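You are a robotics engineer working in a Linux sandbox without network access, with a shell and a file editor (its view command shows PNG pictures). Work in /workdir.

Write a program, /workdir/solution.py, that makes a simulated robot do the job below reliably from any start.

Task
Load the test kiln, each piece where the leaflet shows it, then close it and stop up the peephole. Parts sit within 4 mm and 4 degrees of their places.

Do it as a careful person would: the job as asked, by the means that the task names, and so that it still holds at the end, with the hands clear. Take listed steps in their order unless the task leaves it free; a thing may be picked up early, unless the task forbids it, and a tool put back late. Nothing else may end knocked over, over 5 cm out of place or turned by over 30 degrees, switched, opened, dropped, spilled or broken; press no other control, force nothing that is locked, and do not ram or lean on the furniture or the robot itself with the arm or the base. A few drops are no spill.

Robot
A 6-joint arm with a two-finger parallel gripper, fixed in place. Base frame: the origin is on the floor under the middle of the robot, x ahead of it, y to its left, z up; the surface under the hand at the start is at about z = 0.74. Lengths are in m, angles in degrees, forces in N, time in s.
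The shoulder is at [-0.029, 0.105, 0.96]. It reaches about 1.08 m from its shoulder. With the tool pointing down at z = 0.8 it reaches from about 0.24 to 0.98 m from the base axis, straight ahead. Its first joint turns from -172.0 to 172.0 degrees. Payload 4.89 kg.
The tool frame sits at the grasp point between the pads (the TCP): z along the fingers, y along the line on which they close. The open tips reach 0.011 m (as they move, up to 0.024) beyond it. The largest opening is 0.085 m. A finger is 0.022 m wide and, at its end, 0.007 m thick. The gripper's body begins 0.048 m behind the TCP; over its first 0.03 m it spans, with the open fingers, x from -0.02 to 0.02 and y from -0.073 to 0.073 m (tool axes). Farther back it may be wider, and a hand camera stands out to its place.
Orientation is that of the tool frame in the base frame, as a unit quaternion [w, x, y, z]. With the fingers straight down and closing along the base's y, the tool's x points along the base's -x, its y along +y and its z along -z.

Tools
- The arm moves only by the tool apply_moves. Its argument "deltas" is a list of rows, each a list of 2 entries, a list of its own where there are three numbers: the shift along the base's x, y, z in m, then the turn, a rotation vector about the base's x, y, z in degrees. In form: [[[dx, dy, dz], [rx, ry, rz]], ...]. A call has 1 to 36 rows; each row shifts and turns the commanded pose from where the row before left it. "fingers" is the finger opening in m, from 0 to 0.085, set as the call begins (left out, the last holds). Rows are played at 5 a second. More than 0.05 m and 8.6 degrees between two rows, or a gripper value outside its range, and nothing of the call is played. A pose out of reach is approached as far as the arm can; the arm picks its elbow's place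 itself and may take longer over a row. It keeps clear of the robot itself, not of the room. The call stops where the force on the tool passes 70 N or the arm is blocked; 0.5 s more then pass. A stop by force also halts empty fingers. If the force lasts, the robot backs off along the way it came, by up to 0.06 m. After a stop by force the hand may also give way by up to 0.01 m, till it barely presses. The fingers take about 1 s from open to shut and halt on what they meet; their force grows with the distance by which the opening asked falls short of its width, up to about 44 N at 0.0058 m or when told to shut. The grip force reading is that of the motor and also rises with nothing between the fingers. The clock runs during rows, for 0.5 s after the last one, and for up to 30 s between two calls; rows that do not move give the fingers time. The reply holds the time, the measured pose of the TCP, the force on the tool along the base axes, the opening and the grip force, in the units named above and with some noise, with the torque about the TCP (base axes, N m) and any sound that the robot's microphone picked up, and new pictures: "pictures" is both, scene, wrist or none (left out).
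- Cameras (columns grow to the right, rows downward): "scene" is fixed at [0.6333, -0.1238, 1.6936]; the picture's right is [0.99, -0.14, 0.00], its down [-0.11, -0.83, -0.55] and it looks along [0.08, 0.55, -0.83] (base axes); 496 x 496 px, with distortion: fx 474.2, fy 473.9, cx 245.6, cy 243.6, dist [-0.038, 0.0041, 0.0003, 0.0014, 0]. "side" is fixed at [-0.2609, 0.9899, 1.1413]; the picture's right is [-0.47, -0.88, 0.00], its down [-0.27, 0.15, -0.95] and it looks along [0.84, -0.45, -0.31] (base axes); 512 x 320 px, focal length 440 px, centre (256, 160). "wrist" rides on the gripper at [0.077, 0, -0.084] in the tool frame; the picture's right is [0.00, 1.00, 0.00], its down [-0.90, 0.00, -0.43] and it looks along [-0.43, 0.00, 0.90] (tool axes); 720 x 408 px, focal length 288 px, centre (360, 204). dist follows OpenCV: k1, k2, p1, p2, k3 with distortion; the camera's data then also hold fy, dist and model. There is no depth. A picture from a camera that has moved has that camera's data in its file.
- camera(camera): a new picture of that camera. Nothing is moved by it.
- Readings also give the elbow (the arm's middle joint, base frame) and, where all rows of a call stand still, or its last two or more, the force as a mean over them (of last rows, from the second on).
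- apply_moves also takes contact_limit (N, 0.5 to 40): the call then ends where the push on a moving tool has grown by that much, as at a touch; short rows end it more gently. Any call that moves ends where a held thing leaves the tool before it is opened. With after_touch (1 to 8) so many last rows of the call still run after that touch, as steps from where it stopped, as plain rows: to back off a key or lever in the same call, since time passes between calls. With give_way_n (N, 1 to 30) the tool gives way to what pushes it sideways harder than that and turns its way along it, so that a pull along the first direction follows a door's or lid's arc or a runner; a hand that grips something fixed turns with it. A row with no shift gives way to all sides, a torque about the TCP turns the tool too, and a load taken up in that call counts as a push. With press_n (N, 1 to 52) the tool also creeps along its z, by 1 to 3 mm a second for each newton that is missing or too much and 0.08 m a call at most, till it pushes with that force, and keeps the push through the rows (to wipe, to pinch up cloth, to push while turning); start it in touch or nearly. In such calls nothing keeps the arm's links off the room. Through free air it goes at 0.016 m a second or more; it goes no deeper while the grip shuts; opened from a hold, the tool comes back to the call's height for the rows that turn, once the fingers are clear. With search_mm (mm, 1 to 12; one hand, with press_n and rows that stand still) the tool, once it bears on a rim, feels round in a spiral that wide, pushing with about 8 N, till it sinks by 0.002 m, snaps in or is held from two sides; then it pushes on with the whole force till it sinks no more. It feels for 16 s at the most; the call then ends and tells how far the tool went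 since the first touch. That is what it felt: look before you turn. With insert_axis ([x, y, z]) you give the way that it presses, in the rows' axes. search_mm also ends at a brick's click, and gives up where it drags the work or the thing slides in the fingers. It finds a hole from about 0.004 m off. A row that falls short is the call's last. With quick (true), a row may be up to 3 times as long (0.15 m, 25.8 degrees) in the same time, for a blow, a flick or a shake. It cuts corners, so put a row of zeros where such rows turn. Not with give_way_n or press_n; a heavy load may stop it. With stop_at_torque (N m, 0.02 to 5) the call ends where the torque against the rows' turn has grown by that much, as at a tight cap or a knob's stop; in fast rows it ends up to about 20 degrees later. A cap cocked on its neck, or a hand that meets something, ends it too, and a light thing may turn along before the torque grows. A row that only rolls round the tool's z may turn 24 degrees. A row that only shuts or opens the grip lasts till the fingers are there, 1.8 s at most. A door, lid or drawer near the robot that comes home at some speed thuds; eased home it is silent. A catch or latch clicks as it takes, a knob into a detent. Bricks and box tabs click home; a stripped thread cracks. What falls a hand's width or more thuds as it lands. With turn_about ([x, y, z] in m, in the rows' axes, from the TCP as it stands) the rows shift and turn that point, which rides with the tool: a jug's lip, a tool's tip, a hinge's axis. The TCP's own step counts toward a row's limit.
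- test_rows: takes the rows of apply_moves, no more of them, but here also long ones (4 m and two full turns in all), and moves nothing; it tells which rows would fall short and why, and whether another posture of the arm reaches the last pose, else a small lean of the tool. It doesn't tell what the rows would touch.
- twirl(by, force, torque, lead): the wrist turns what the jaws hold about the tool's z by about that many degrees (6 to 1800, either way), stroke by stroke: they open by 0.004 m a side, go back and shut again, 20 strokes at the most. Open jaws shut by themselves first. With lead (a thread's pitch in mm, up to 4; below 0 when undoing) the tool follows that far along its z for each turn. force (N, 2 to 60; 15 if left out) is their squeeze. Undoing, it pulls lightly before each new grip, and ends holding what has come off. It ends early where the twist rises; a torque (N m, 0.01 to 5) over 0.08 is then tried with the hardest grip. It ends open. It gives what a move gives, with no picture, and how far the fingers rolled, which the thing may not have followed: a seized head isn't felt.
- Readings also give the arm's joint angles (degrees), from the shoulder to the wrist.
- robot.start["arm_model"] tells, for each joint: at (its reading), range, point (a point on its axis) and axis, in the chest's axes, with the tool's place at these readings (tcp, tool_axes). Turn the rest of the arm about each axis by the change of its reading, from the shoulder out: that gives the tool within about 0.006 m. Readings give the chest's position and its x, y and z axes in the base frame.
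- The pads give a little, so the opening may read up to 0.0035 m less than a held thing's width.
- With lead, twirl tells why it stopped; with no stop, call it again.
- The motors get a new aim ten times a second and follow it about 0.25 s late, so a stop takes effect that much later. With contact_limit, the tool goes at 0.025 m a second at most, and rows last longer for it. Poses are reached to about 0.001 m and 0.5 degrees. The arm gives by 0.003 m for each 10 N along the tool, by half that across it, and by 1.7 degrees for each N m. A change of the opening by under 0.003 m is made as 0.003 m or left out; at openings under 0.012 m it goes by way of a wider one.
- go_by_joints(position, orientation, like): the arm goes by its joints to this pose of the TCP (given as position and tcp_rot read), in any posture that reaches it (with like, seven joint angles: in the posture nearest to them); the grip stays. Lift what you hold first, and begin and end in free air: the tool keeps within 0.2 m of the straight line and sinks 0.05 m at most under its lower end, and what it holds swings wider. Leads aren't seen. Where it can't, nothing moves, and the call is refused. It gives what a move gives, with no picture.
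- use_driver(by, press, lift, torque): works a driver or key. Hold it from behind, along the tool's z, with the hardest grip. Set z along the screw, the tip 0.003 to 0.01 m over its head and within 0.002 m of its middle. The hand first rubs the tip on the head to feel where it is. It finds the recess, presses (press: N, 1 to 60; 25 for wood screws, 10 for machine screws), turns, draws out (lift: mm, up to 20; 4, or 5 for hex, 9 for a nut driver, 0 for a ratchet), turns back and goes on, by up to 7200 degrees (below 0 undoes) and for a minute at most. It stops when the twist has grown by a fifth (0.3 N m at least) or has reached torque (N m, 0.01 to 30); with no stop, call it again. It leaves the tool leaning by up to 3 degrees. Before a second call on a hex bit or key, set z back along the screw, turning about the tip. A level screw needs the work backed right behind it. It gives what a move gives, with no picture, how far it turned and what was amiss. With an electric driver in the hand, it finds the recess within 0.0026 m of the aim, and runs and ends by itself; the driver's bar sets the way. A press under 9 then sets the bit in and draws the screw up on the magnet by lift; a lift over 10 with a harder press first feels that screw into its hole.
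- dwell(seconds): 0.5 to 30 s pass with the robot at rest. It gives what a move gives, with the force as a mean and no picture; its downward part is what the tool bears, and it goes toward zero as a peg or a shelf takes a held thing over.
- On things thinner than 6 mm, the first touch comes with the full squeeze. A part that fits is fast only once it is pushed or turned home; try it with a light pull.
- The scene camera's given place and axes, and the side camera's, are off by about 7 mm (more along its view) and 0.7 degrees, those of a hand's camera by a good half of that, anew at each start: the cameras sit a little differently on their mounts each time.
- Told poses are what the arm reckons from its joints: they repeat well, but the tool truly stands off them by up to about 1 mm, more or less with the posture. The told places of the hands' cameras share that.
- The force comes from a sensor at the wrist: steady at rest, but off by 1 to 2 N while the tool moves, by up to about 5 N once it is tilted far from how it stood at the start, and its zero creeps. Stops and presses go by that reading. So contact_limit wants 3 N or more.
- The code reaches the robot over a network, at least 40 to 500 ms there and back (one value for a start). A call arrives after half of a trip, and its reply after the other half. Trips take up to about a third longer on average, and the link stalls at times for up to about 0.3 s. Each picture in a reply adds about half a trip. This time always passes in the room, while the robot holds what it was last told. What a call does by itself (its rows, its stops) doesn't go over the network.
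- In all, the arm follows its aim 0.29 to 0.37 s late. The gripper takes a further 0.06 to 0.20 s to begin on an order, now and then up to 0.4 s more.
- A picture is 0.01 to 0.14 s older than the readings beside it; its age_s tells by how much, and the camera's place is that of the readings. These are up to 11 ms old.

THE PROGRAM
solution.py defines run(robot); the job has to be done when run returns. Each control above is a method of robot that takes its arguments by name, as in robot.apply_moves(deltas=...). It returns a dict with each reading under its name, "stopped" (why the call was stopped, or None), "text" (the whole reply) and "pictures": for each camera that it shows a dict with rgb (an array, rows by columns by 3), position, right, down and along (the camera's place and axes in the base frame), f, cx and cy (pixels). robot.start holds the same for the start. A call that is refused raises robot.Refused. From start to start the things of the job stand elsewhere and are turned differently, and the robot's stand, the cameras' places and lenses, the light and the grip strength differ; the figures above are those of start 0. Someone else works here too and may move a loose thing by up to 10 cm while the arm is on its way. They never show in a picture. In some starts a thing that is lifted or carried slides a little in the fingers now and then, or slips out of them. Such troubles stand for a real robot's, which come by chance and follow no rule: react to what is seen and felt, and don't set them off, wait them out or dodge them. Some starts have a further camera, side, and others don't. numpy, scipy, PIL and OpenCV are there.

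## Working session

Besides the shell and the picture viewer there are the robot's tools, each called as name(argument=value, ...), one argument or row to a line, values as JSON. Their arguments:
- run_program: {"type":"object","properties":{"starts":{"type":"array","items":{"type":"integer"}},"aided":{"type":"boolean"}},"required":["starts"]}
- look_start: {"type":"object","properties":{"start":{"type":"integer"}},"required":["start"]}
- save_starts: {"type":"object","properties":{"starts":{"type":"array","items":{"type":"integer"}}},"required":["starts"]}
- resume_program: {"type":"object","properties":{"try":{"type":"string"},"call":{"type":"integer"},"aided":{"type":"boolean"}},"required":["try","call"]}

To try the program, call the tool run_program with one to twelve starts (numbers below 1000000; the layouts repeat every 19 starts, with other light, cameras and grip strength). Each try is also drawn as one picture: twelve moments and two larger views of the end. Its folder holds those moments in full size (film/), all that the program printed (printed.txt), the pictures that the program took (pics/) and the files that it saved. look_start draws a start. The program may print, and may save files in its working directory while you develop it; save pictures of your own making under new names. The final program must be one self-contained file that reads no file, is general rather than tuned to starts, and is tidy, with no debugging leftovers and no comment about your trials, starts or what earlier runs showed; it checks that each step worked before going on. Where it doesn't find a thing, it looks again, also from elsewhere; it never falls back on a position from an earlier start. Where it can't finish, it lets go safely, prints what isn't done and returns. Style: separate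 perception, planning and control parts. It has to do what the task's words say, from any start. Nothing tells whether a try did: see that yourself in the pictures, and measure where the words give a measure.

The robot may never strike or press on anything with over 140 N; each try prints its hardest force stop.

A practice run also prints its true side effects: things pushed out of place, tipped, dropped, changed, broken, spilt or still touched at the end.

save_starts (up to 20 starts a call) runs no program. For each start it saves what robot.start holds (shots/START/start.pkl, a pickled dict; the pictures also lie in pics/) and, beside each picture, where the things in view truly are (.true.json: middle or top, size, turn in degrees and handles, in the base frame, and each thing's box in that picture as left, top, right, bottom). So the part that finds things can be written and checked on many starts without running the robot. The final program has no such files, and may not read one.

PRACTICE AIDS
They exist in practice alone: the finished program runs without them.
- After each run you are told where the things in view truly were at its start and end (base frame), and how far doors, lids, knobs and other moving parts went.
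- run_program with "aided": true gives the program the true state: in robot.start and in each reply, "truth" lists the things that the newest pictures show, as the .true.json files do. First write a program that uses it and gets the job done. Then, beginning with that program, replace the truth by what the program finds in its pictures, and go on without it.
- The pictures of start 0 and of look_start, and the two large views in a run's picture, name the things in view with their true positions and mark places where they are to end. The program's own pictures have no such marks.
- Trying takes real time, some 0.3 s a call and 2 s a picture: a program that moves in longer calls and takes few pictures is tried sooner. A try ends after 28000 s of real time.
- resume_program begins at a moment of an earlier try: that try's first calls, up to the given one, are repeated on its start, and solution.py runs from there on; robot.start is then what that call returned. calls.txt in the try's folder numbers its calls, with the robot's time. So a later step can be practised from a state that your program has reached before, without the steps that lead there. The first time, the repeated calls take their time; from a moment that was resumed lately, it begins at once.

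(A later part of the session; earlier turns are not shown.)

```bash
cd /workdir && ls && cmp solution.py dev/final_042.py && echo same && wc -l src/*.py && ls runs 2>/dev/null | tail -15; cat dev/pics.py | head -40
```

```text
dev
pics
runs
shots
solution.py
src
start0
view
same
  172 src/a_geometry.py
  209 src/b_catalogue.py
  528 src/c_view.py
  199 src/d_scene.py
   93 src/e_arm.py
  298 src/f_plan.py
  133 src/g_control.py
  370 src/h_job.py
 2002 total
040_start283
040_start284
041_start240
042_start285
042_start286
042_start287
042_start288
042_start289
042_start290
042_start291
042_start292
042_start293
042_start294
042_start295
042_start296
import cv2,glob,numpy as np,sys
num=lambda f:int(f.split('/')[-1].split('_')[0])
fs=sorted(glob.glob(glob.glob(f'/workdir/runs/*{sys.argv[1]}')[0]+'/pics/*_wrist.png'),key=num)
fs=[f for f in fs if num(f)>=int(sys.argv[2])][:int(sys.argv[3])]
ims=[]
for f in fs:
    im=cv2.resize(cv2.imread(f),None,fx=.65,fy=.65,interpolation=cv2.INTER_AREA);cv2.putText(im,str(num(f)),(5,18),0,.6,(0,255,255),2);ims.append(im)
while len(ims)%3: ims.append(ims[0]*0)
cv2.imwrite('/workdir/view/a.png',np.vstack([np.hstack(ims[i:i+3]) for i in range(0,len(ims),3)]))
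```

```bash
cd /workdir && cat runs/042_start288/printed.txt | head -30; ls runs/042_start288/ ; ls runs/042_start288/pics | grep wrist.png | tr '\n' ' ' | head -c 1500; echo; tail -70 runs/042_start288/calls.txt | cut -c1-170
```

```text
green vase: a move was stopped in row 6: the held thing left the tool
green vase: it is nowhere to be seen
green vase: it is nowhere to be seen
green vase: it is nowhere to be seen
green vase: it is nowhere to be seen
green vase: it is nowhere to be seen
green vase: it is nowhere to be seen
green vase: it is nowhere to be seen
Given up (too many attempts). Not in place: green vase, blue cup, cone pack, purple bowl, wall section, lid, bung.
calls.txt
film
film.png
pics
printed.txt
solution.py
000_wrist.png 002_wrist.png 006_wrist.png 009_wrist.png 012_wrist.png 015_wrist.png 018_wrist.png 020_wrist.png 023_wrist.png 026_wrist.png 029_wrist.png 032_wrist.png 035_wrist.png 041_wrist.png 046_wrist.png 055_wrist.png 058_wrist.png 064_wrist.png 068_wrist.png 076_wrist.png 080_wrist.png 086_wrist.png 090_wrist.png 098_wrist.png 101_wrist.png 106_wrist.png 110_wrist.png 119_wrist.png 121_wrist.png 123_wrist.png 126_wrist.png 131_wrist.png 135_wrist.png 143_wrist.png 145_wrist.png 151_wrist.png 154_wrist.png 162_wrist.png 164_wrist.png 170_wrist.png 173_wrist.png 176_wrist.png 178_wrist.png 180_wrist.png 182_wrist.png 184_wrist.png 187_wrist.png 189_wrist.png 191_wrist.png 195_wrist.png 198_wrist.png 200_wrist.png 202_wrist.png 204_wrist.png 206_wrist.png 208_wrist.png 211_wrist.png 213_wrist.png 215_wrist.png 217_wrist.png 219_wrist.png 222_wrist.png 224_wrist.png 226_wrist.png 228_wrist.png 230_wrist.png 233_wrist.png 235_wrist.png 237_wrist.png 239_wrist.png 241_wrist.png 243_wrist.png 246_wrist.png 248_wrist.png 250_wrist.png 252_wrist.png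 254_wrist.png 256_wrist.png 260_wrist.png 262_wrist.png 264_wrist.png 266_wrist.png 268_wrist.png 270_wrist.png 273_wrist.png 275_wrist.png 277_wrist.png 279_wrist.png 281_wrist.png 283_wrist.png 285_wrist.png 288_wrist.png 290_wrist.png 292_wrist.png 294_wrist.png 296_wrist.png 298_wrist.png 300_wrist.png 303_wrist.png 305_wrist.png 307_wrist.png 309_wrist.png 311_wrist.png 313_wrist.png 315_wrist.png 317_wrist.png 320_wrist.png 32
328 885.2 s apply_moves
329 886.5 s apply_moves
330 890.2 s apply_moves
331 892.5 s apply_moves
332 895.7 s apply_moves
333 897.0 s apply_moves
334 901.9 s apply_moves
335 903.2 s apply_moves
336 907.1 s apply_moves
337 908.4 s apply_moves
338 912.5 s apply_moves
339 913.8 s apply_moves
340 917.0 s apply_moves
341 918.3 s apply_moves
342 921.5 s apply_moves
343 922.8 s apply_moves
344 926.2 s apply_moves
345 927.6 s apply_moves
346 933.2 s apply_moves
347 934.5 s apply_moves
348 937.9 s apply_moves
349 939.2 s apply_moves
350 942.4 s apply_moves
351 943.6 s apply_moves
352 947.4 s apply_moves
353 948.8 s apply_moves
354 955.0 s apply_moves
355 956.2 s apply_moves
356 959.2 s apply_moves
357 960.5 s apply_moves
358 964.2 s apply_moves
359 965.6 s apply_moves
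360 969.4 s apply_moves
361 970.7 s apply_moves
362 973.4 s apply_moves
363 974.7 s apply_moves
364 977.9 s apply_moves
365 979.1 s apply_moves
366 984.0 s apply_moves
367 985.4 s apply_moves
368 989.2 s apply_moves
369 990.5 s apply_moves
370 994.5 s apply_moves
371 995.8 s apply_moves
372 998.9 s apply_moves
373 1000.2 s apply_moves
374 1003.4 s apply_moves
375 1004.7 s apply_moves
376 1008.2 s apply_moves
377 1009.5 s apply_moves
378 1015.1 s apply_moves
379 1016.4 s apply_moves
380 1019.8 s apply_moves
381 1021.1 s apply_moves
382 1024.2 s apply_moves
383 1025.5 s apply_moves
384 1029.3 s apply_moves
385 1030.6 s apply_moves
386 1036.8 s apply_moves
387 1038.3 s apply_moves
388 1041.3 s apply_moves
389 1042.6 s apply_moves
390 1046.5 s apply_moves
391 1047.8 s apply_moves
392 1051.6 s apply_moves
393 1052.9 s apply_moves
394 1055.7 s apply_moves
395 1057.0 s apply_moves
396 1060.2 s apply_moves
397 1061.5 s apply_moves
```

```bash
cd /workdir && cat src/b_catalogue.py src/f_plan.py
```

```text
# ======================================================================================
# Catalogue: the shapes of the things and of the hand, and what the leaflet asks for
# ======================================================================================

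TABLE_Z = 0.74
BODY_EDGE, PAINT_EDGE, PEN_LINE, ROUND_LIP = range(4)  # a round lip shows only where it hides the inside


# Hue, its tolerance and the span of saturation, with the table's grey taken as neutral.
HUES = {"pink": (349, 14, 0.18, 0.58), "red": (7, 13, 0.3, 1), "orange": (14, 8, 0.35, 1),
        "brown": (25, 8, 0.35, 1), "yellow": (49, 13, 0.38, 1), "green": (115, 35, 0.15, 1),
        "blue": (216, 22, 0.2, 1), "purple": (274, 26, 0.15, 1)}


class Shape:
    """A kind of thing, standing on z = 0 of its own frame.

    It is known by its `tinted` solids, which have the `colour`; their section at `level` (mm) is
    sought at the `yaws`. `markings` are (closed outline, face normal, kind of edge), `bulk` is a
    coarse stand-in for all solids, `symmetry` the least turn about z that changes nothing (0: round).
    """

    def __init__(self, name, colour, level, tinted, plain=(), markings=(), bulk=(), symmetry=360,
                 yaws=None, spacing=3):
        self.name, self.colour, self.level, self.symmetry = name, colour, level * MM, symmetry
        self.yaws = yaws or range(0, symmetry or 1, 10)
        self.tinted = [Solid(corners) for corners in tinted]
        self.solids = self.tinted + [Solid(corners) for corners in plain]
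        self.bulk = [Solid(corners) for corners in bulk] or self.solids
        self.corners = np.vstack([solid.corners for solid in self.bulk])
        self.height = self.corners[:, 2].max()
        self.middle = (self.corners.min(axis=0) + self.corners.max(axis=0)) / 2
        self.radius = np.linalg.norm(self.corners[:, :2], axis=1).max()
        self.edges = self._sample_edges(markings, spacing * MM)
        self.skin = self._sample_skin(2 * spacing * MM)
        shells = [solid.surface(3 * spacing * MM)[0] for solid in self.bulk]
        self.shell = np.vstack(shells)
        self.core = np.vstack([shell + share * (shell.mean(axis=0) - shell)
                               for shell in shells for share in (0.3, 0.7)])

    def _exposed(self, points, solid):
        others = [other.distance(points) for other in self.solids if other is not solid]
        return np.min(others, axis=0) > 0.3 * MM if others else np.ones(len(points), bool)

    def _sample_edges(self, markings, spacing):
        """Rows of point, direction, the two face normals and the kind of edge."""
        def rows(start, end, first, second, kind):
            return [(*point, *unit(end - start), *first, *second, kind)
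                    for point in along_segment(start, end, spacing)]

        found = []
        for solid in self.solids:
            own = np.array([row for edge in solid.edges() for row in rows(*edge, BODY_EDGE)])
            found.append(own[self._exposed(own[:, :3], solid)])
        for outline, normal, kind in markings:
            for start, end in zip(outline, np.roll(outline, -1, axis=0)):
                second = np.cross(normal, unit(end - start)) if kind == ROUND_LIP else normal
                found.append(np.array(rows(start, end, normal, second, kind)))
        return np.vstack(found)

    def _sample_skin(self, spacing):
        """Rows of point and normal, well inside the faces that show the colour."""
        found = []
        for solid in self.tinted:
            points, normals = solid.surface(spacing)
            points += 0.1 * (solid.corners.mean(axis=0) - points) * (1 - np.abs(normals))
            found.append(np.c_[points, normals][self._exposed(points, solid)])
        skin = np.vstack(found)
        return skin[skin[:, 5] > 0.3] if self.colour in ("pale", "buff") else skin


def pot(name, colour, profile, mouth, lip=PAINT_EDGE):
    radius, height = max(r for r, _ in profile), profile[-1][1]
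    return Shape(name, colour, height / 2, [lathe(profile)],
                 markings=[(circle(mouth, 0, 0, height), Z, lip)],
                 bulk=[lathe([(radius, 0), (radius, height)], 16)], symmetry=0)


def peg(profile, x, z, sides=36):
    """A round body along y from (radius, y) pairs in mm."""
    return lathe(profile, sides)[:, [0, 2, 1]] + MM * np.array([x, 0, z])


def tent(name, width):
    """A folded card that stands with its ridge along x."""
    def prism(*outline):
        return MM * np.array([(x, y, z) for x in span(width) for y, z in outline])

    return Shape(name, "pale", 1, [prism((-140, 0), (-90, 0), (-90, 94.6))],
                 [prism((-90, 0), (-90, 94.6), (0, 265), (140, 0))], yaws=range(-40, 41, 4), spacing=10)


LEDGE, FLOOR = 35, 43
DISH_PROFILE = [(14, 0), (17.5, 3), (20, 7), (21.6, 13), (22.3, 22), (21.8, 22.5)]
PEEPHOLE_RIMS = [(peg([(8, -95)], 36, 74), -Y, PAINT_EDGE), (peg([(8, -73)], 36, 74), Y, PAINT_EDGE)]
FRONT_ARROW = MM * np.array([0, -106, 2])

KILN = Shape(
    "kiln base", "pale", LEDGE - 1, [box(span(190), span(190), (21, LEDGE))],
    [box(span(196), span(196), (0, 21)),
     np.vstack([box(span(144), span(144), (LEDGE, 39)), rectangle(span(136), span(136), FLOOR)])],
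    [(circle(16.4, x, 0, FLOOR + 0.4), Z, PEN_LINE) for x in (-31, 31)]
    + [(rectangle(span(120.7), span(17.7, y), FLOOR + 0.4), Z, PEN_LINE) for y in (-50, 50)],
    symmetry=180, spacing=4)
PINK_DISH = pot("pink dish", "pink", DISH_PROFILE, 19)
YELLOW_DISH = pot("yellow dish", "yellow", DISH_PROFILE, 19)
CUP = pot("blue cup", "blue", [(16, 0), (18.7, 3), (20.3, 8), (20.3, 37.5), (19.8, 38)], 17)
VASE = pot("green vase", "green",
           [(14, 0), (17.5, 4), (20, 10), (21, 18), (19.8, 28), (17, 36), (14.4, 41.2), (13.2, 42)], 11)
BOWL = pot("purple bowl", "purple",
           [(14, 0), (17.5, 4), (20.5, 10), (22.3, 18), (23.1, 27.5), (22.4, 28.2)], 20.5, ROUND_LIP)
PROP = Shape("prop", "brown", 30, [box(span(120), span(18), (0, 38))], symmetry=180)
SHELF = Shape("shelf", "buff", 7, [box(span(52), span(124), (0, 8))],
              markings=[(circle(21, 0, y, 8.4), Z, PAINT_EDGE) for y in (-33, 33)], symmetry=180)
CONE_PACK = Shape(
    "cone pack", "red", 15,
    [box(span(8, x), span(8), (12, 36), (span(2.5, x), span(2.5))) for x in (-13, 0, 13)],
    [box(span(41.6), span(17.8), (0, 12))],
    bulk=[box(span(42), span(18), (0, 12)), box(span(34), span(8), (12, 36), (span(29), span(3)))],
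    symmetry=180, spacing=1.5)
WALL = Shape(
    "wall section", "pale", 109,
    [box(span(190), span(22, y), (0, 110)) for y in (-84, 84)]
    + [box(span(22, x), span(146), (0, 110)) for x in (-84, 84)],
    [box(span(30, x), span(24), (82, 97)) for x in (-110, 110)], PEEPHOLE_RIMS,
    yaws=range(0, 90, 6), spacing=4)
LID = Shape(
    "lid", "black", 45, [lathe([(15.7, 35), (15.7, 50), (14.5, 52)])],
    [box(span(190), span(190), (7, 25)), lathe([(10.4, 25), (10.4, 35)])],
    bulk=[box(span(190), span(190), (7, 25)), box(span(142), span(142), (0, 7)),
          lathe([(16, 25), (16, 52)], 16)], symmetry=90, yaws=[0])
BUNG = Shape(
    "bung", "orange", 14,
    [box(span(23.6), (-24.8, -0.5), (0, 23.6)), peg([(7, -0.5), (7, 22), (5, 25)], 0, 12)],
    bulk=[box(span(24), (-25, -0.5), (0, 24)), peg([(7, -0.5), (7, 25)], 0, 12, 8)], spacing=1.5)
PEG_MIDDLE = MM * np.array([0, 11, 12])
LEAFLET, PLAN_CARD = tent("leaflet", 420), tent("loading plan", 200)
ON_SIDE, ON_END = turn(90 * X), turn(90 * Y)
FALLS = {PROP: [ON_SIDE, ON_END], CONE_PACK: [ON_SIDE, inverse(ON_SIDE)]}  # how they may come to rest
FAINT = {BOWL: 0.85, CONE_PACK: 0.92}  # the share of their outlines that isn't lost in their own shade
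DROOP = {WALL: 0.025, LID: 0.012}  # how much lower they may hang once they have slid in the fingers
DECKS = {PROP: 38, SHELF: 8.7, WALL: 110, LID: 25}  # the heights (mm) at which they can bear a piece


class Step:
    """A step of the leaflet: a piece and its place (mm) in the kiln's frame.

    That frame has x to the right and y to the back, away from the red arrow. A piece that goes
    in snugly has an `engagement` (mm); one that `covers` others shuts them off from the hand.
    `slack` is the distance (mm) and the turn that are let pass, as the camera measures them.
    """

    def __init__(self, shape, place, engagement=0, covers=False, slack=(2, 2)):
        self.shape, self.place = shape, shift(MM * np.array(place))
        self.engagement, self.covers = engagement * MM, covers
        self.slack = np.array(slack) * (MM, 1)


PROP_TOP, SHELF_TOP, LID_SEAT = FLOOR + 38, FLOOR + 46.7, LEDGE + 103
WALL_STEP = Step(WALL, (0, 0, LEDGE), engagement=8, covers=True)
STEPS = [Step(PINK_DISH, (-31, 0, FLOOR)), Step(YELLOW_DISH, (31, 0, FLOOR)),
         Step(PROP, (0, 50.5, FLOOR)), Step(PROP, (0, -50.5, FLOOR)),
         Step(SHELF, (-35, 0, PROP_TOP), covers=True), Step(SHELF, (35, 0, PROP_TOP)),
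         Step(VASE, (35, 33, SHELF_TOP)), Step(CUP, (-35, 33, SHELF_TOP)),
         Step(CONE_PACK, (35, -33, SHELF_TOP)), Step(BOWL, (-35, -33, SHELF_TOP)),
         WALL_STEP, Step(LID, (0, 0, LID_SEAT), covers=True, slack=(2.4, 2)),
         Step(BUNG, (36, -95, LEDGE + 62), engagement=25, slack=(3.2, 5))]

WIDEST_OPENING = 0.085
CAMERA_AT = np.array([0.077, 0.0, -0.084])
CAMERA_ALONG = unit(np.array([-0.43, 0.0, 0.903]))
FOREARM = np.vstack([Solid(part).surface(20 * MM)[0] for part in (
    lathe([(40, -250), (40, 0)], 12), peg([(15, -57), (30, -47), (40, -25), (40, 175)], 0, 0, 12))])


def finger_reach(opening):
    """How far the fingertips stand beyond the TCP; they swing forward as they close."""
    return 0.92 * np.sqrt(0.0572 ** 2 - (opening / 2 - 0.0049) ** 2) - 0.0286


@functools.cache
def fingers(opening_mm):
    """The solids of both fingers and their linkage, in the tool frame."""
    inner, tip = opening_mm / 2, finger_reach(opening_mm * MM) / MM

    def slab(half_width, outline):
        return MM * np.array([(x, y, z) for x in (-half_width, half_width) for y, z in outline])

    parts = [slab(11, [(inner, tip), (inner + 7.5, tip), (inner + 7.5, tip - 38), (inner, tip - 38)]),
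             slab(8, [(inner + 7, tip - 1), (inner + 15, tip - 16), (inner + 16, tip - 38),
                      (inner + 7, tip - 38)]),
             slab(14, [(inner + 1, tip - 38), (inner + 17, tip - 34), (inner + 33, tip - 47),
                       (inner + 33, tip - 57), (inner + 1, tip - 52)]),
             slab(20, [(inner + 1, tip - 46), (inner + 31, tip - 52), (inner / 2 + 52, -76),
                       (36, -92), (6, -80)])]
    return [Solid(part * (1, side, 1)) for part in parts for side in (1, -1)]


@functools.cache
def hand_points(opening_mm):
    """Points all over the hand, its camera and the wrist, in the tool frame."""
    camera = apply(shift(CAMERA_AT) @ turn(-25.5 * Y), box(span(34), span(50), (-32, 4)))
    body = [lathe([(39, -190), (39, -90), (32, -62)], 12), lathe([(60, -300), (60, -190)], 12),
            box((0, 80), span(30), (-135, -110)), box((-61, -30), span(50), (-130, -80)), camera]
    return np.vstack([solid.surface(6 * MM if i < 4 else 10 * MM)[0]
                      for i, solid in enumerate(fingers(opening_mm))]
                     + [Solid(part).surface(14 * MM)[0] for part in body])


# Where the pads bear (mm in the thing's frame), the camera's heading, the width gripped, how far the
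# tips may pass that point, the level that they keep above, how little the site is liked, and how
# far the hand may lean there.
Site = namedtuple("Site", "point heading width depth floor cost lean", defaults=[2.5, 0, 50])
Grip = namedtuple("Grip", "tool width cost")
Move = namedtuple("Move", "grip pick target cost piece", defaults=[None])

SITES = {
    PINK_DISH: [Site((0, 0, 18), 0, 44, 12)],
    YELLOW_DISH: [Site((0, 0, 18), 0, 44, 12)],
    CUP: [Site((0, 0, 26), 0, 40, 13)],
    VASE: [Site((0, 0, 18), 0, 42, 9)],
    BOWL: [Site((0, 0, 24), 0, 46, 13)],
    PROP: [Site((aside, 0, 26), 0, 18, 10, cost=abs(aside) / 12) for aside in (0, -20, 20, -40, 40, -52, 52)],
    SHELF: [Site((0, aside, 6), 90, 52, 5, 1.8, abs(aside) / 8) for aside in (0, -20, 20, -40, 40)],
    CONE_PACK: [Site((0, 0, 8), 0, 18, 6), Site((0, 0, 8), 90, 42, 6, cost=1)],
    WALL: [Site((aside, y, 95), heading, 22, depth, cost=cost + abs(aside) / 6 + (aside / 45) ** 4, lean=lean)
           for y in (-84, 84) for heading in (0, 180) for aside in (0, -20, 20, -40, 40, -55, 55)
           for depth, cost, lean in ((28, 0, 20), (23, 0.7, 30), (18, 1.4, 50))]
    + [Site((x, way * aside, z), heading, 22, depth, cost=cost, lean=lean)
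       for x in (-84, 84) for heading in (90, -90) for way in (-1, 1)
       for aside, z, depth, cost, lean in ((30, 95, 28, 5, 20), (30, 95, 18, 6.4, 50), (45, 95, 28, 8, 20),
                                           (45, 95, 18, 9.4, 50), (36, 100, 12, 10.5, 50))],
    LID: [Site((0, 0, 43), heading, 31.5, 12, 28) for heading in range(0, 90, 15)],
    BUNG: [Site((0, -17, 12), heading, 24, 9) for heading in (90, -90)]
    + [Site((0, 0, 12), heading, 50, 9, cost=2) for heading in (0, 180)]}
# Slanted grips that serve before and after a quarter turn about the closing line: the width, and
# the pose of the fingertips. A prop on its side is righted by way of standing on its end.
RIGHTING = {
    PROP: [(38, shift(MM * np.array([x, 1.5, 19])) @ inverse(ON_SIDE) @ hand_pose((0, 0, 0), heading, lean))
           for x, heading in ((-35, 0), (35, 180), (-48, 0), (48, 180)) for lean in (45, 35, 55)],
    CONE_PACK: [(42, hand_pose(MM * np.array(tips), heading, lean))
                for tips, heading, lean in (((0, 1.5, 10.5), -90, 55), ((0, 1.5, 10.5), 90, -35),
                                            ((0, -4, 8), -90, 90), ((0, -4, 8), 90, -90))]}
PICK_ROOM, PLACE_ROOM = 12 * MM, 7 * MM
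HOVER = 0.07
CLUTTER = 0.12  # the height up to which things that are no part of the job may stand on the table


@functools.cache
def grips(shape):
    """The ways to hold a shape, the best first.

    The hand leans only about its closing line. If it leans far, the pads take a low piece by their corners.
    """
    found, body = [], [Thing(shape, np.eye(4))]
    for site, lean in itertools.product(SITES[shape], range(-50, 51, 10)):
        if abs(lean) > site.lean:
            continue
        room, width = site.point[2] - site.floor, site.width * MM
        sine, cosine = abs(np.sin(np.radians(lean))), np.cos(np.radians(lean))
        off_middle = 0 if room - 11 * sine > 1.5 * cosine else 7
        depth = min(site.depth, (room - (11 - off_middle) * sine) / cosine) * MM
        tool = (hand_pose(MM * np.array(site.point), site.heading, lean)
                @ shift((-np.sign(lean) * off_middle * MM, 0, depth - finger_reach(width))))
        if depth > 1.5 * MM and clearance(hand_at(tool, width + PICK_ROOM), body) > 2 * MM:
            blind = clearance(apply(tool, [CAMERA_AT]), body) < 0.035
            cost = site.cost + (lean / 20) ** 2 + 0.2 * (lean < 0) + 3 * blind + off_middle
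            found.append(Grip(tool, width, cost))
    for width, tips in RIGHTING.get(shape, ()):
        found.append(Grip(tips @ shift(-finger_reach(width * MM) * Z), width * MM, 20))
    return sorted(found, key=lambda grip: grip.cost)


def hand_at(tool, opening, held=None):
    """Points of the hand, and of what it holds, at a tool pose."""
    points = hand_points(round(opening / MM))
    if held:
        points = np.vstack([points, held.shell])
    return apply(tool, points)


class Planner:
    """Chooses what to move next, and the grips, resting places and ways through the air for it.

    `shunned` lists tool poses at which something has gone wrong; others are preferred to them.
    `reserved` are points that a piece which is set aside has to leave free.
    """

    RELAY_COST = 4

    def __init__(self, kinematics, scene, shunned=(), reserved=np.empty((0, 3))):
        self.kinematics, self.scene, self.shunned, self.reserved = kinematics, scene, list(shunned), reserved

    def without(self, piece):
        return Planner(self.kinematics, self.scene.without(piece), self.shunned, self.reserved)

    def reserving(self, piece, move):
        """A planner that leaves free the room that a move needs."""
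        room = [hand_at(tool, move.grip.width + PICK_ROOM, Thing(piece.shape, inverse(move.grip.tool)))
                for tool in (move.pick, move.target @ move.grip.tool)]
        return Planner(self.kinematics, self.scene, self.shunned, np.vstack([self.reserved, *room]))

    def next_move(self, piece, target=None, waiting=()):
        """The move that brings a piece toward its target (None: aside), or else one that clears its way."""
        planner = self.without(piece)
        ends = [piece] if target is None else [piece, Thing(piece.shape, target)]
        blockers = [(other, self) for end in ends for other in planner.in_the_way(end)]
        if not blockers:
            for _ in range(6):
                move = planner.move(piece, target)
                if not move:
                    break
                if planner.has_route(piece, move):
                    return move._replace(piece=piece)
                planner.shunned += [move.pick, move.target @ move.grip.tool]
            hopes = {other: planner.without(other).move(piece, target) for other in planner.scene.pieces
                     if min(length(other.middle - end.middle) for end in ends) < other.shape.radius + 0.2}
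            blockers = [(other, self.reserving(piece, hopes[other]))
                        for other in sorted(filter(hopes.get, hopes), key=lambda other: hopes[other].cost)]
        moves = (clearer.next_move(other, None, [*waiting, piece])
                 for other, clearer in blockers if other not in waiting)
        return next(filter(None, moves), None)

    def has_route(self, piece, move):
        start = shift(self.way_out(piece)) @ move.pick
        end = shift(self.way_out(Thing(piece.shape, move.target))) @ move.target @ move.grip.tool
        return bool(self.route(start, end, move.grip.width, Thing(piece.shape, inverse(move.grip.tool))))

    def way_out(self, thing):
        """The straight shift that takes a thing from where it is into free air."""
        if thing.shape is BUNG and (offset(thing, self.scene.target(STEPS[-1])) < (0.025, 20)).all():
            return -0.045 * unit(thing.pose[:3, 1] * (1, 1, 0))
        tops = [other.top for other in self.scene.pieces
                if clearance(thing.shell * (1, 1, 0) + (other.bottom + 0.008) * Z, [other]) < 0.03]
        return max([HOVER, *(top + 0.02 + DROOP.get(thing.shape, 0) - thing.bottom for top in tops)]) * Z

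    def in_the_way(self, thing):
        """The pieces that a thing would run into on its way out."""
        way = self.way_out(thing)
        swept = np.vstack([thing.shell + share * way for share in np.linspace(0.1, 1, 16)])
        return [other for other in self.scene.pieces
                if can_clash(thing, other) and clearance(swept, [other]) < -2.5 * MM]

    def body(self, tool, opening, held=None):
        """Points of the forearm, the hand and what it holds, also as that may droop, at a tool pose."""
        parts = [self.kinematics.forearm(tool), hand_at(tool, opening, held)]
        if held and held.shape in DROOP:
            parts.append(apply(tool, held.shell) - DROOP[held.shape] * Z)
        return np.vstack(parts)

    def overhang(self, points):
        """How far points pass an end of the table, beyond which there may be a wall."""
        x = apply(inverse(self.scene.kiln.pose), points)[:, 0]
        return max(self.scene.ends[0] - x.min(), x.max() - self.scene.ends[1])

    def stance(self, thing, grip, room, out):
        """The best of the tool poses that hold a thing by a grip, as (cost, pose); None if there is none."""
        options = []
        for yaw in range(0, 360, thing.shape.symmetry or 15):
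            tool = thing.pose @ turn(yaw * Z) @ grip.tool
            from_above = abs(tool[2, 1]) < 0.5 and tool[2, 2] < -0.45 and tool[2, :3] @ CAMERA_ALONG < -0.12
            if from_above and self.kinematics.reaches(out @ tool) and self.kinematics.reaches(tool):
                body = self.body(tool, grip.width + room)
                swept = np.vstack([body + share * out[:3, 3] for share in (0, 0.25, 0.5, 0.75)])
                gap = clearance(swept, self.scene.things, thing.bottom + 2 * MM)
                if gap > 1.5 * MM and body[:, 2].min() > self.scene.level - 2 * MM:
                    roll = self.kinematics.joints(tool)[5]
                    failures = sum(is_near(tool, other, 0.01, 25) for other in self.shunned)
                    overhang = max(0, self.overhang(body) + 0.01) / 0.008
                    options.append((12 * MM / gap + (roll / 130) ** 2 + 2 * failures + overhang ** 3, tool))
        return min(options, key=lambda option: option[0], default=None)

    def stances(self, thing, room):
        """The grips by which a thing can be held where it is, as (cost, grip, tool pose), the best first."""
        out = shift(self.way_out(thing))
        found = [(grip, self.stance(thing, grip, room, out)) for grip in grips(thing.shape)]
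        return sorted(((grip.cost + stance[0], grip, stance[1]) for grip, stance in found if stance),
                      key=lambda entry: entry[0])

    def picks(self, thing):
        """The stances for taking a thing up, the best first.

        A fallen prop may be taken from either side; one that is out of reach is tipped by the fingers.
        """
        if thing.shape is not PROP:
            return self.stances(thing, PICK_ROOM)
        for tip in (0, 10, -10, 20, -20):
            poses = [thing.pose @ turn(flip * X, PROP.middle) @ turn(tip * X, 0.027 * Z) for flip in (0, 180)]
            found = [stance for pose in poses for stance in self.stances(Thing(PROP, pose), PICK_ROOM)]
            if found:
                break
        return sorted(found, key=lambda entry: entry[0])

    def onward(self, stances, thing, room, limit=np.inf):
        """Of stances taken elsewhere, the best whose grip also serves for the thing where it is."""
        best, out = None, shift(self.way_out(thing))
        for cost, grip, tool in stances:
            if cost >= limit:
                break
            stance = self.stance(thing, grip, room, out)
            if stance and cost + stance[0] < limit:
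                limit = cost + stance[0]
                best = Move(grip, tool, stance[1] @ inverse(grip.tool), limit)
        return best

    def move(self, thing, target):
        """How to bring a thing to its target or, where that is better, first to a rest on the table."""
        picks = self.picks(thing)
        if target is None:
            return self.aside(thing, picks)
        best = self.onward(picks, Thing(thing.shape, target), PLACE_ROOM)
        if not picks or (best and best.cost < picks[0][0] + self.RELAY_COST):
            return best
        places = self.stances(Thing(thing.shape, target), PLACE_ROOM)
        for cost, rest in self.rests(thing) if places else ():
            limit = (best.cost if best else np.inf) - cost - self.RELAY_COST
            first = self.onward(picks, rest, PICK_ROOM, limit - places[0][0])
            second = first and self.onward(places, rest, PICK_ROOM, limit - first.cost)
            if second:
                best = first._replace(cost=first.cost + second.cost + cost + self.RELAY_COST)
        return best

    def aside(self, thing, stances):
        """The best move to a rest on the table from one of these stances, or None."""
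        best = None
        for cost, rest in self.rests(thing) if stances else ():
            move = self.onward(stances, rest, PICK_ROOM, (best.cost if best else np.inf) - cost)
            best = move._replace(cost=move.cost + cost) if move else best
        return best

    def rests(self, thing):
        """Free places on the table for a thing, as (cost, thing), the near and roomy ones first."""
        shape, (low, high), found = thing.shape, self.scene.worktop, []
        grid = level_grid(0.55, 0.15, 0.05).reshape(-1, 3)
        inside = (np.minimum(grid[:, :2] - low, high - grid[:, :2]) > 0.7 * shape.radius).all(axis=1)
        fallen = abs(thing.pose[2, 1]) > 0.7
        posture = np.eye(4) if not fallen else ON_END if shape is PROP else ON_SIDE
        for point in apply(self.scene.kiln.pose, grid[inside]):
            distance = length((point - thing.middle)[:2])
            for yaw in range(0, 360 if fallen else shape.symmetry or 1, 30):
                pose = standing_at(*point, bearing(thing.pose[:, 0]) + yaw) @ posture
                rest = Thing(shape, pose).resting(point[2])
                gap = clearance(rest.shell, self.scene.things)
                if distance < 0.5 and gap > 0.015 and clearance(self.reserved, [rest]) > 0.02:
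                    found.append((6 * distance + abs(wrap(yaw)) / 180 + 80 * (0.05 - gap), rest))
        return sorted(found, key=lambda entry: entry[0])

    def haul(self, wall):
        """How to draw in a wall section: the tool pose that hooks it from inside, and the pull; or None.

        The pull rises a little, so that the fingers slide up the rim and don't tip the section.
        """
        outward = bearing(wall.middle - self.kinematics.hub)
        yaws = sorted(range(0, 360, 45), key=lambda yaw: abs(wrap(bearing(wall.pose[:, 0]) + yaw - outward)))
        for pull, lean, yaw in itertools.product((0.1, 0.05), (30, 40, 50, 60), yaws[:2]):
            inward = (wall.pose @ turn(yaw * Z))[:3, 0]
            rim = apply(wall.pose, WALL.height * Z) - (90 if yaw % 90 else 70) * MM * inward
            tool = hand_pose(rim, outward, lean) @ shift(-15 * MM * X)
            if self.kinematics.reaches(tool):
                body = self.body(tool, 0)
                swept = np.vstack([points - share * pull * inward
                                   for points in (body, wall.shell) for share in (0.3, 0.6, 1)])
                if min(clearance(swept, self.scene.things), clearance(body, [wall])) > 2.5 * MM:
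                    return tool, -pull * inward - 7 * MM * tool[:3, 2]
        return None

    def route(self, start, end, opening, held=None):
        """Tool poses from start to end that are in reach and clear, no higher than need be; or None.

        A held piece stays low and is drawn in toward the table's edge only where nothing else will do.
        """
        if any(self.kinematics.joints(tool, -5 * MM) is None for tool in (start, end)):
            return None
        things = [*self.scene.things, *self.scene.lost]
        ends = [(tool, self.body(tool, opening, held)) for tool in (start, end)]
        leeway = max(0.025, *(self.overhang(points) + 0.01 for _, points in ends))
        free_air = self.scene.level + CLUTTER
        levels = [tool[2, 3] + max(0, free_air - points[:, 2].min()) for tool, points in ends]
        cruise = min(levels) if held else max(levels)

        def gap(tool):
            points = self.body(tool, opening, held)
            return min(clearance(points, things), points[:, 2].min() - self.scene.level,
                       leeway - self.overhang(points))

        enough = min(0.025, gap(start) - MM, gap(end) - MM)
        best, best_gap = None, min(4 * MM, enough)
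        ways = itertools.product((0, 0.02, 0.04, 0.08, 0.13, 0.2), (0, 0.03, 0.08, 0.16))
        for rise, tuck in sorted(ways, key=lambda way: way[0] + way[1] * (4 if held else 1)):
            poses = self.kinematics.flight(start, end, cruise + rise, tuck)
            least = min(map(gap, poses)) if poses else -1
            if least >= enough:
                return poses
            if least > best_gap:
                best, best_gap = poses, least
        return best

    def outlook(self, target, heading, distance, lean=0):
        """A pose in reach and in free air from which the camera shows the target, or None."""
        things = [*self.scene.things, *self.scene.lost]
        for more_lean, more_turn in itertools.product((0, 8, -8, 16, 24, 32), (0, -25, 25)):
            pose = viewpoint(target, heading + more_turn, lean + more_lean, distance)
            if self.kinematics.reaches(pose):
                body = self.body(pose, WIDEST_OPENING)
                if clearance(body, things) > 0.03 and self.overhang(body) < 0:
                    return pose
        return None
```

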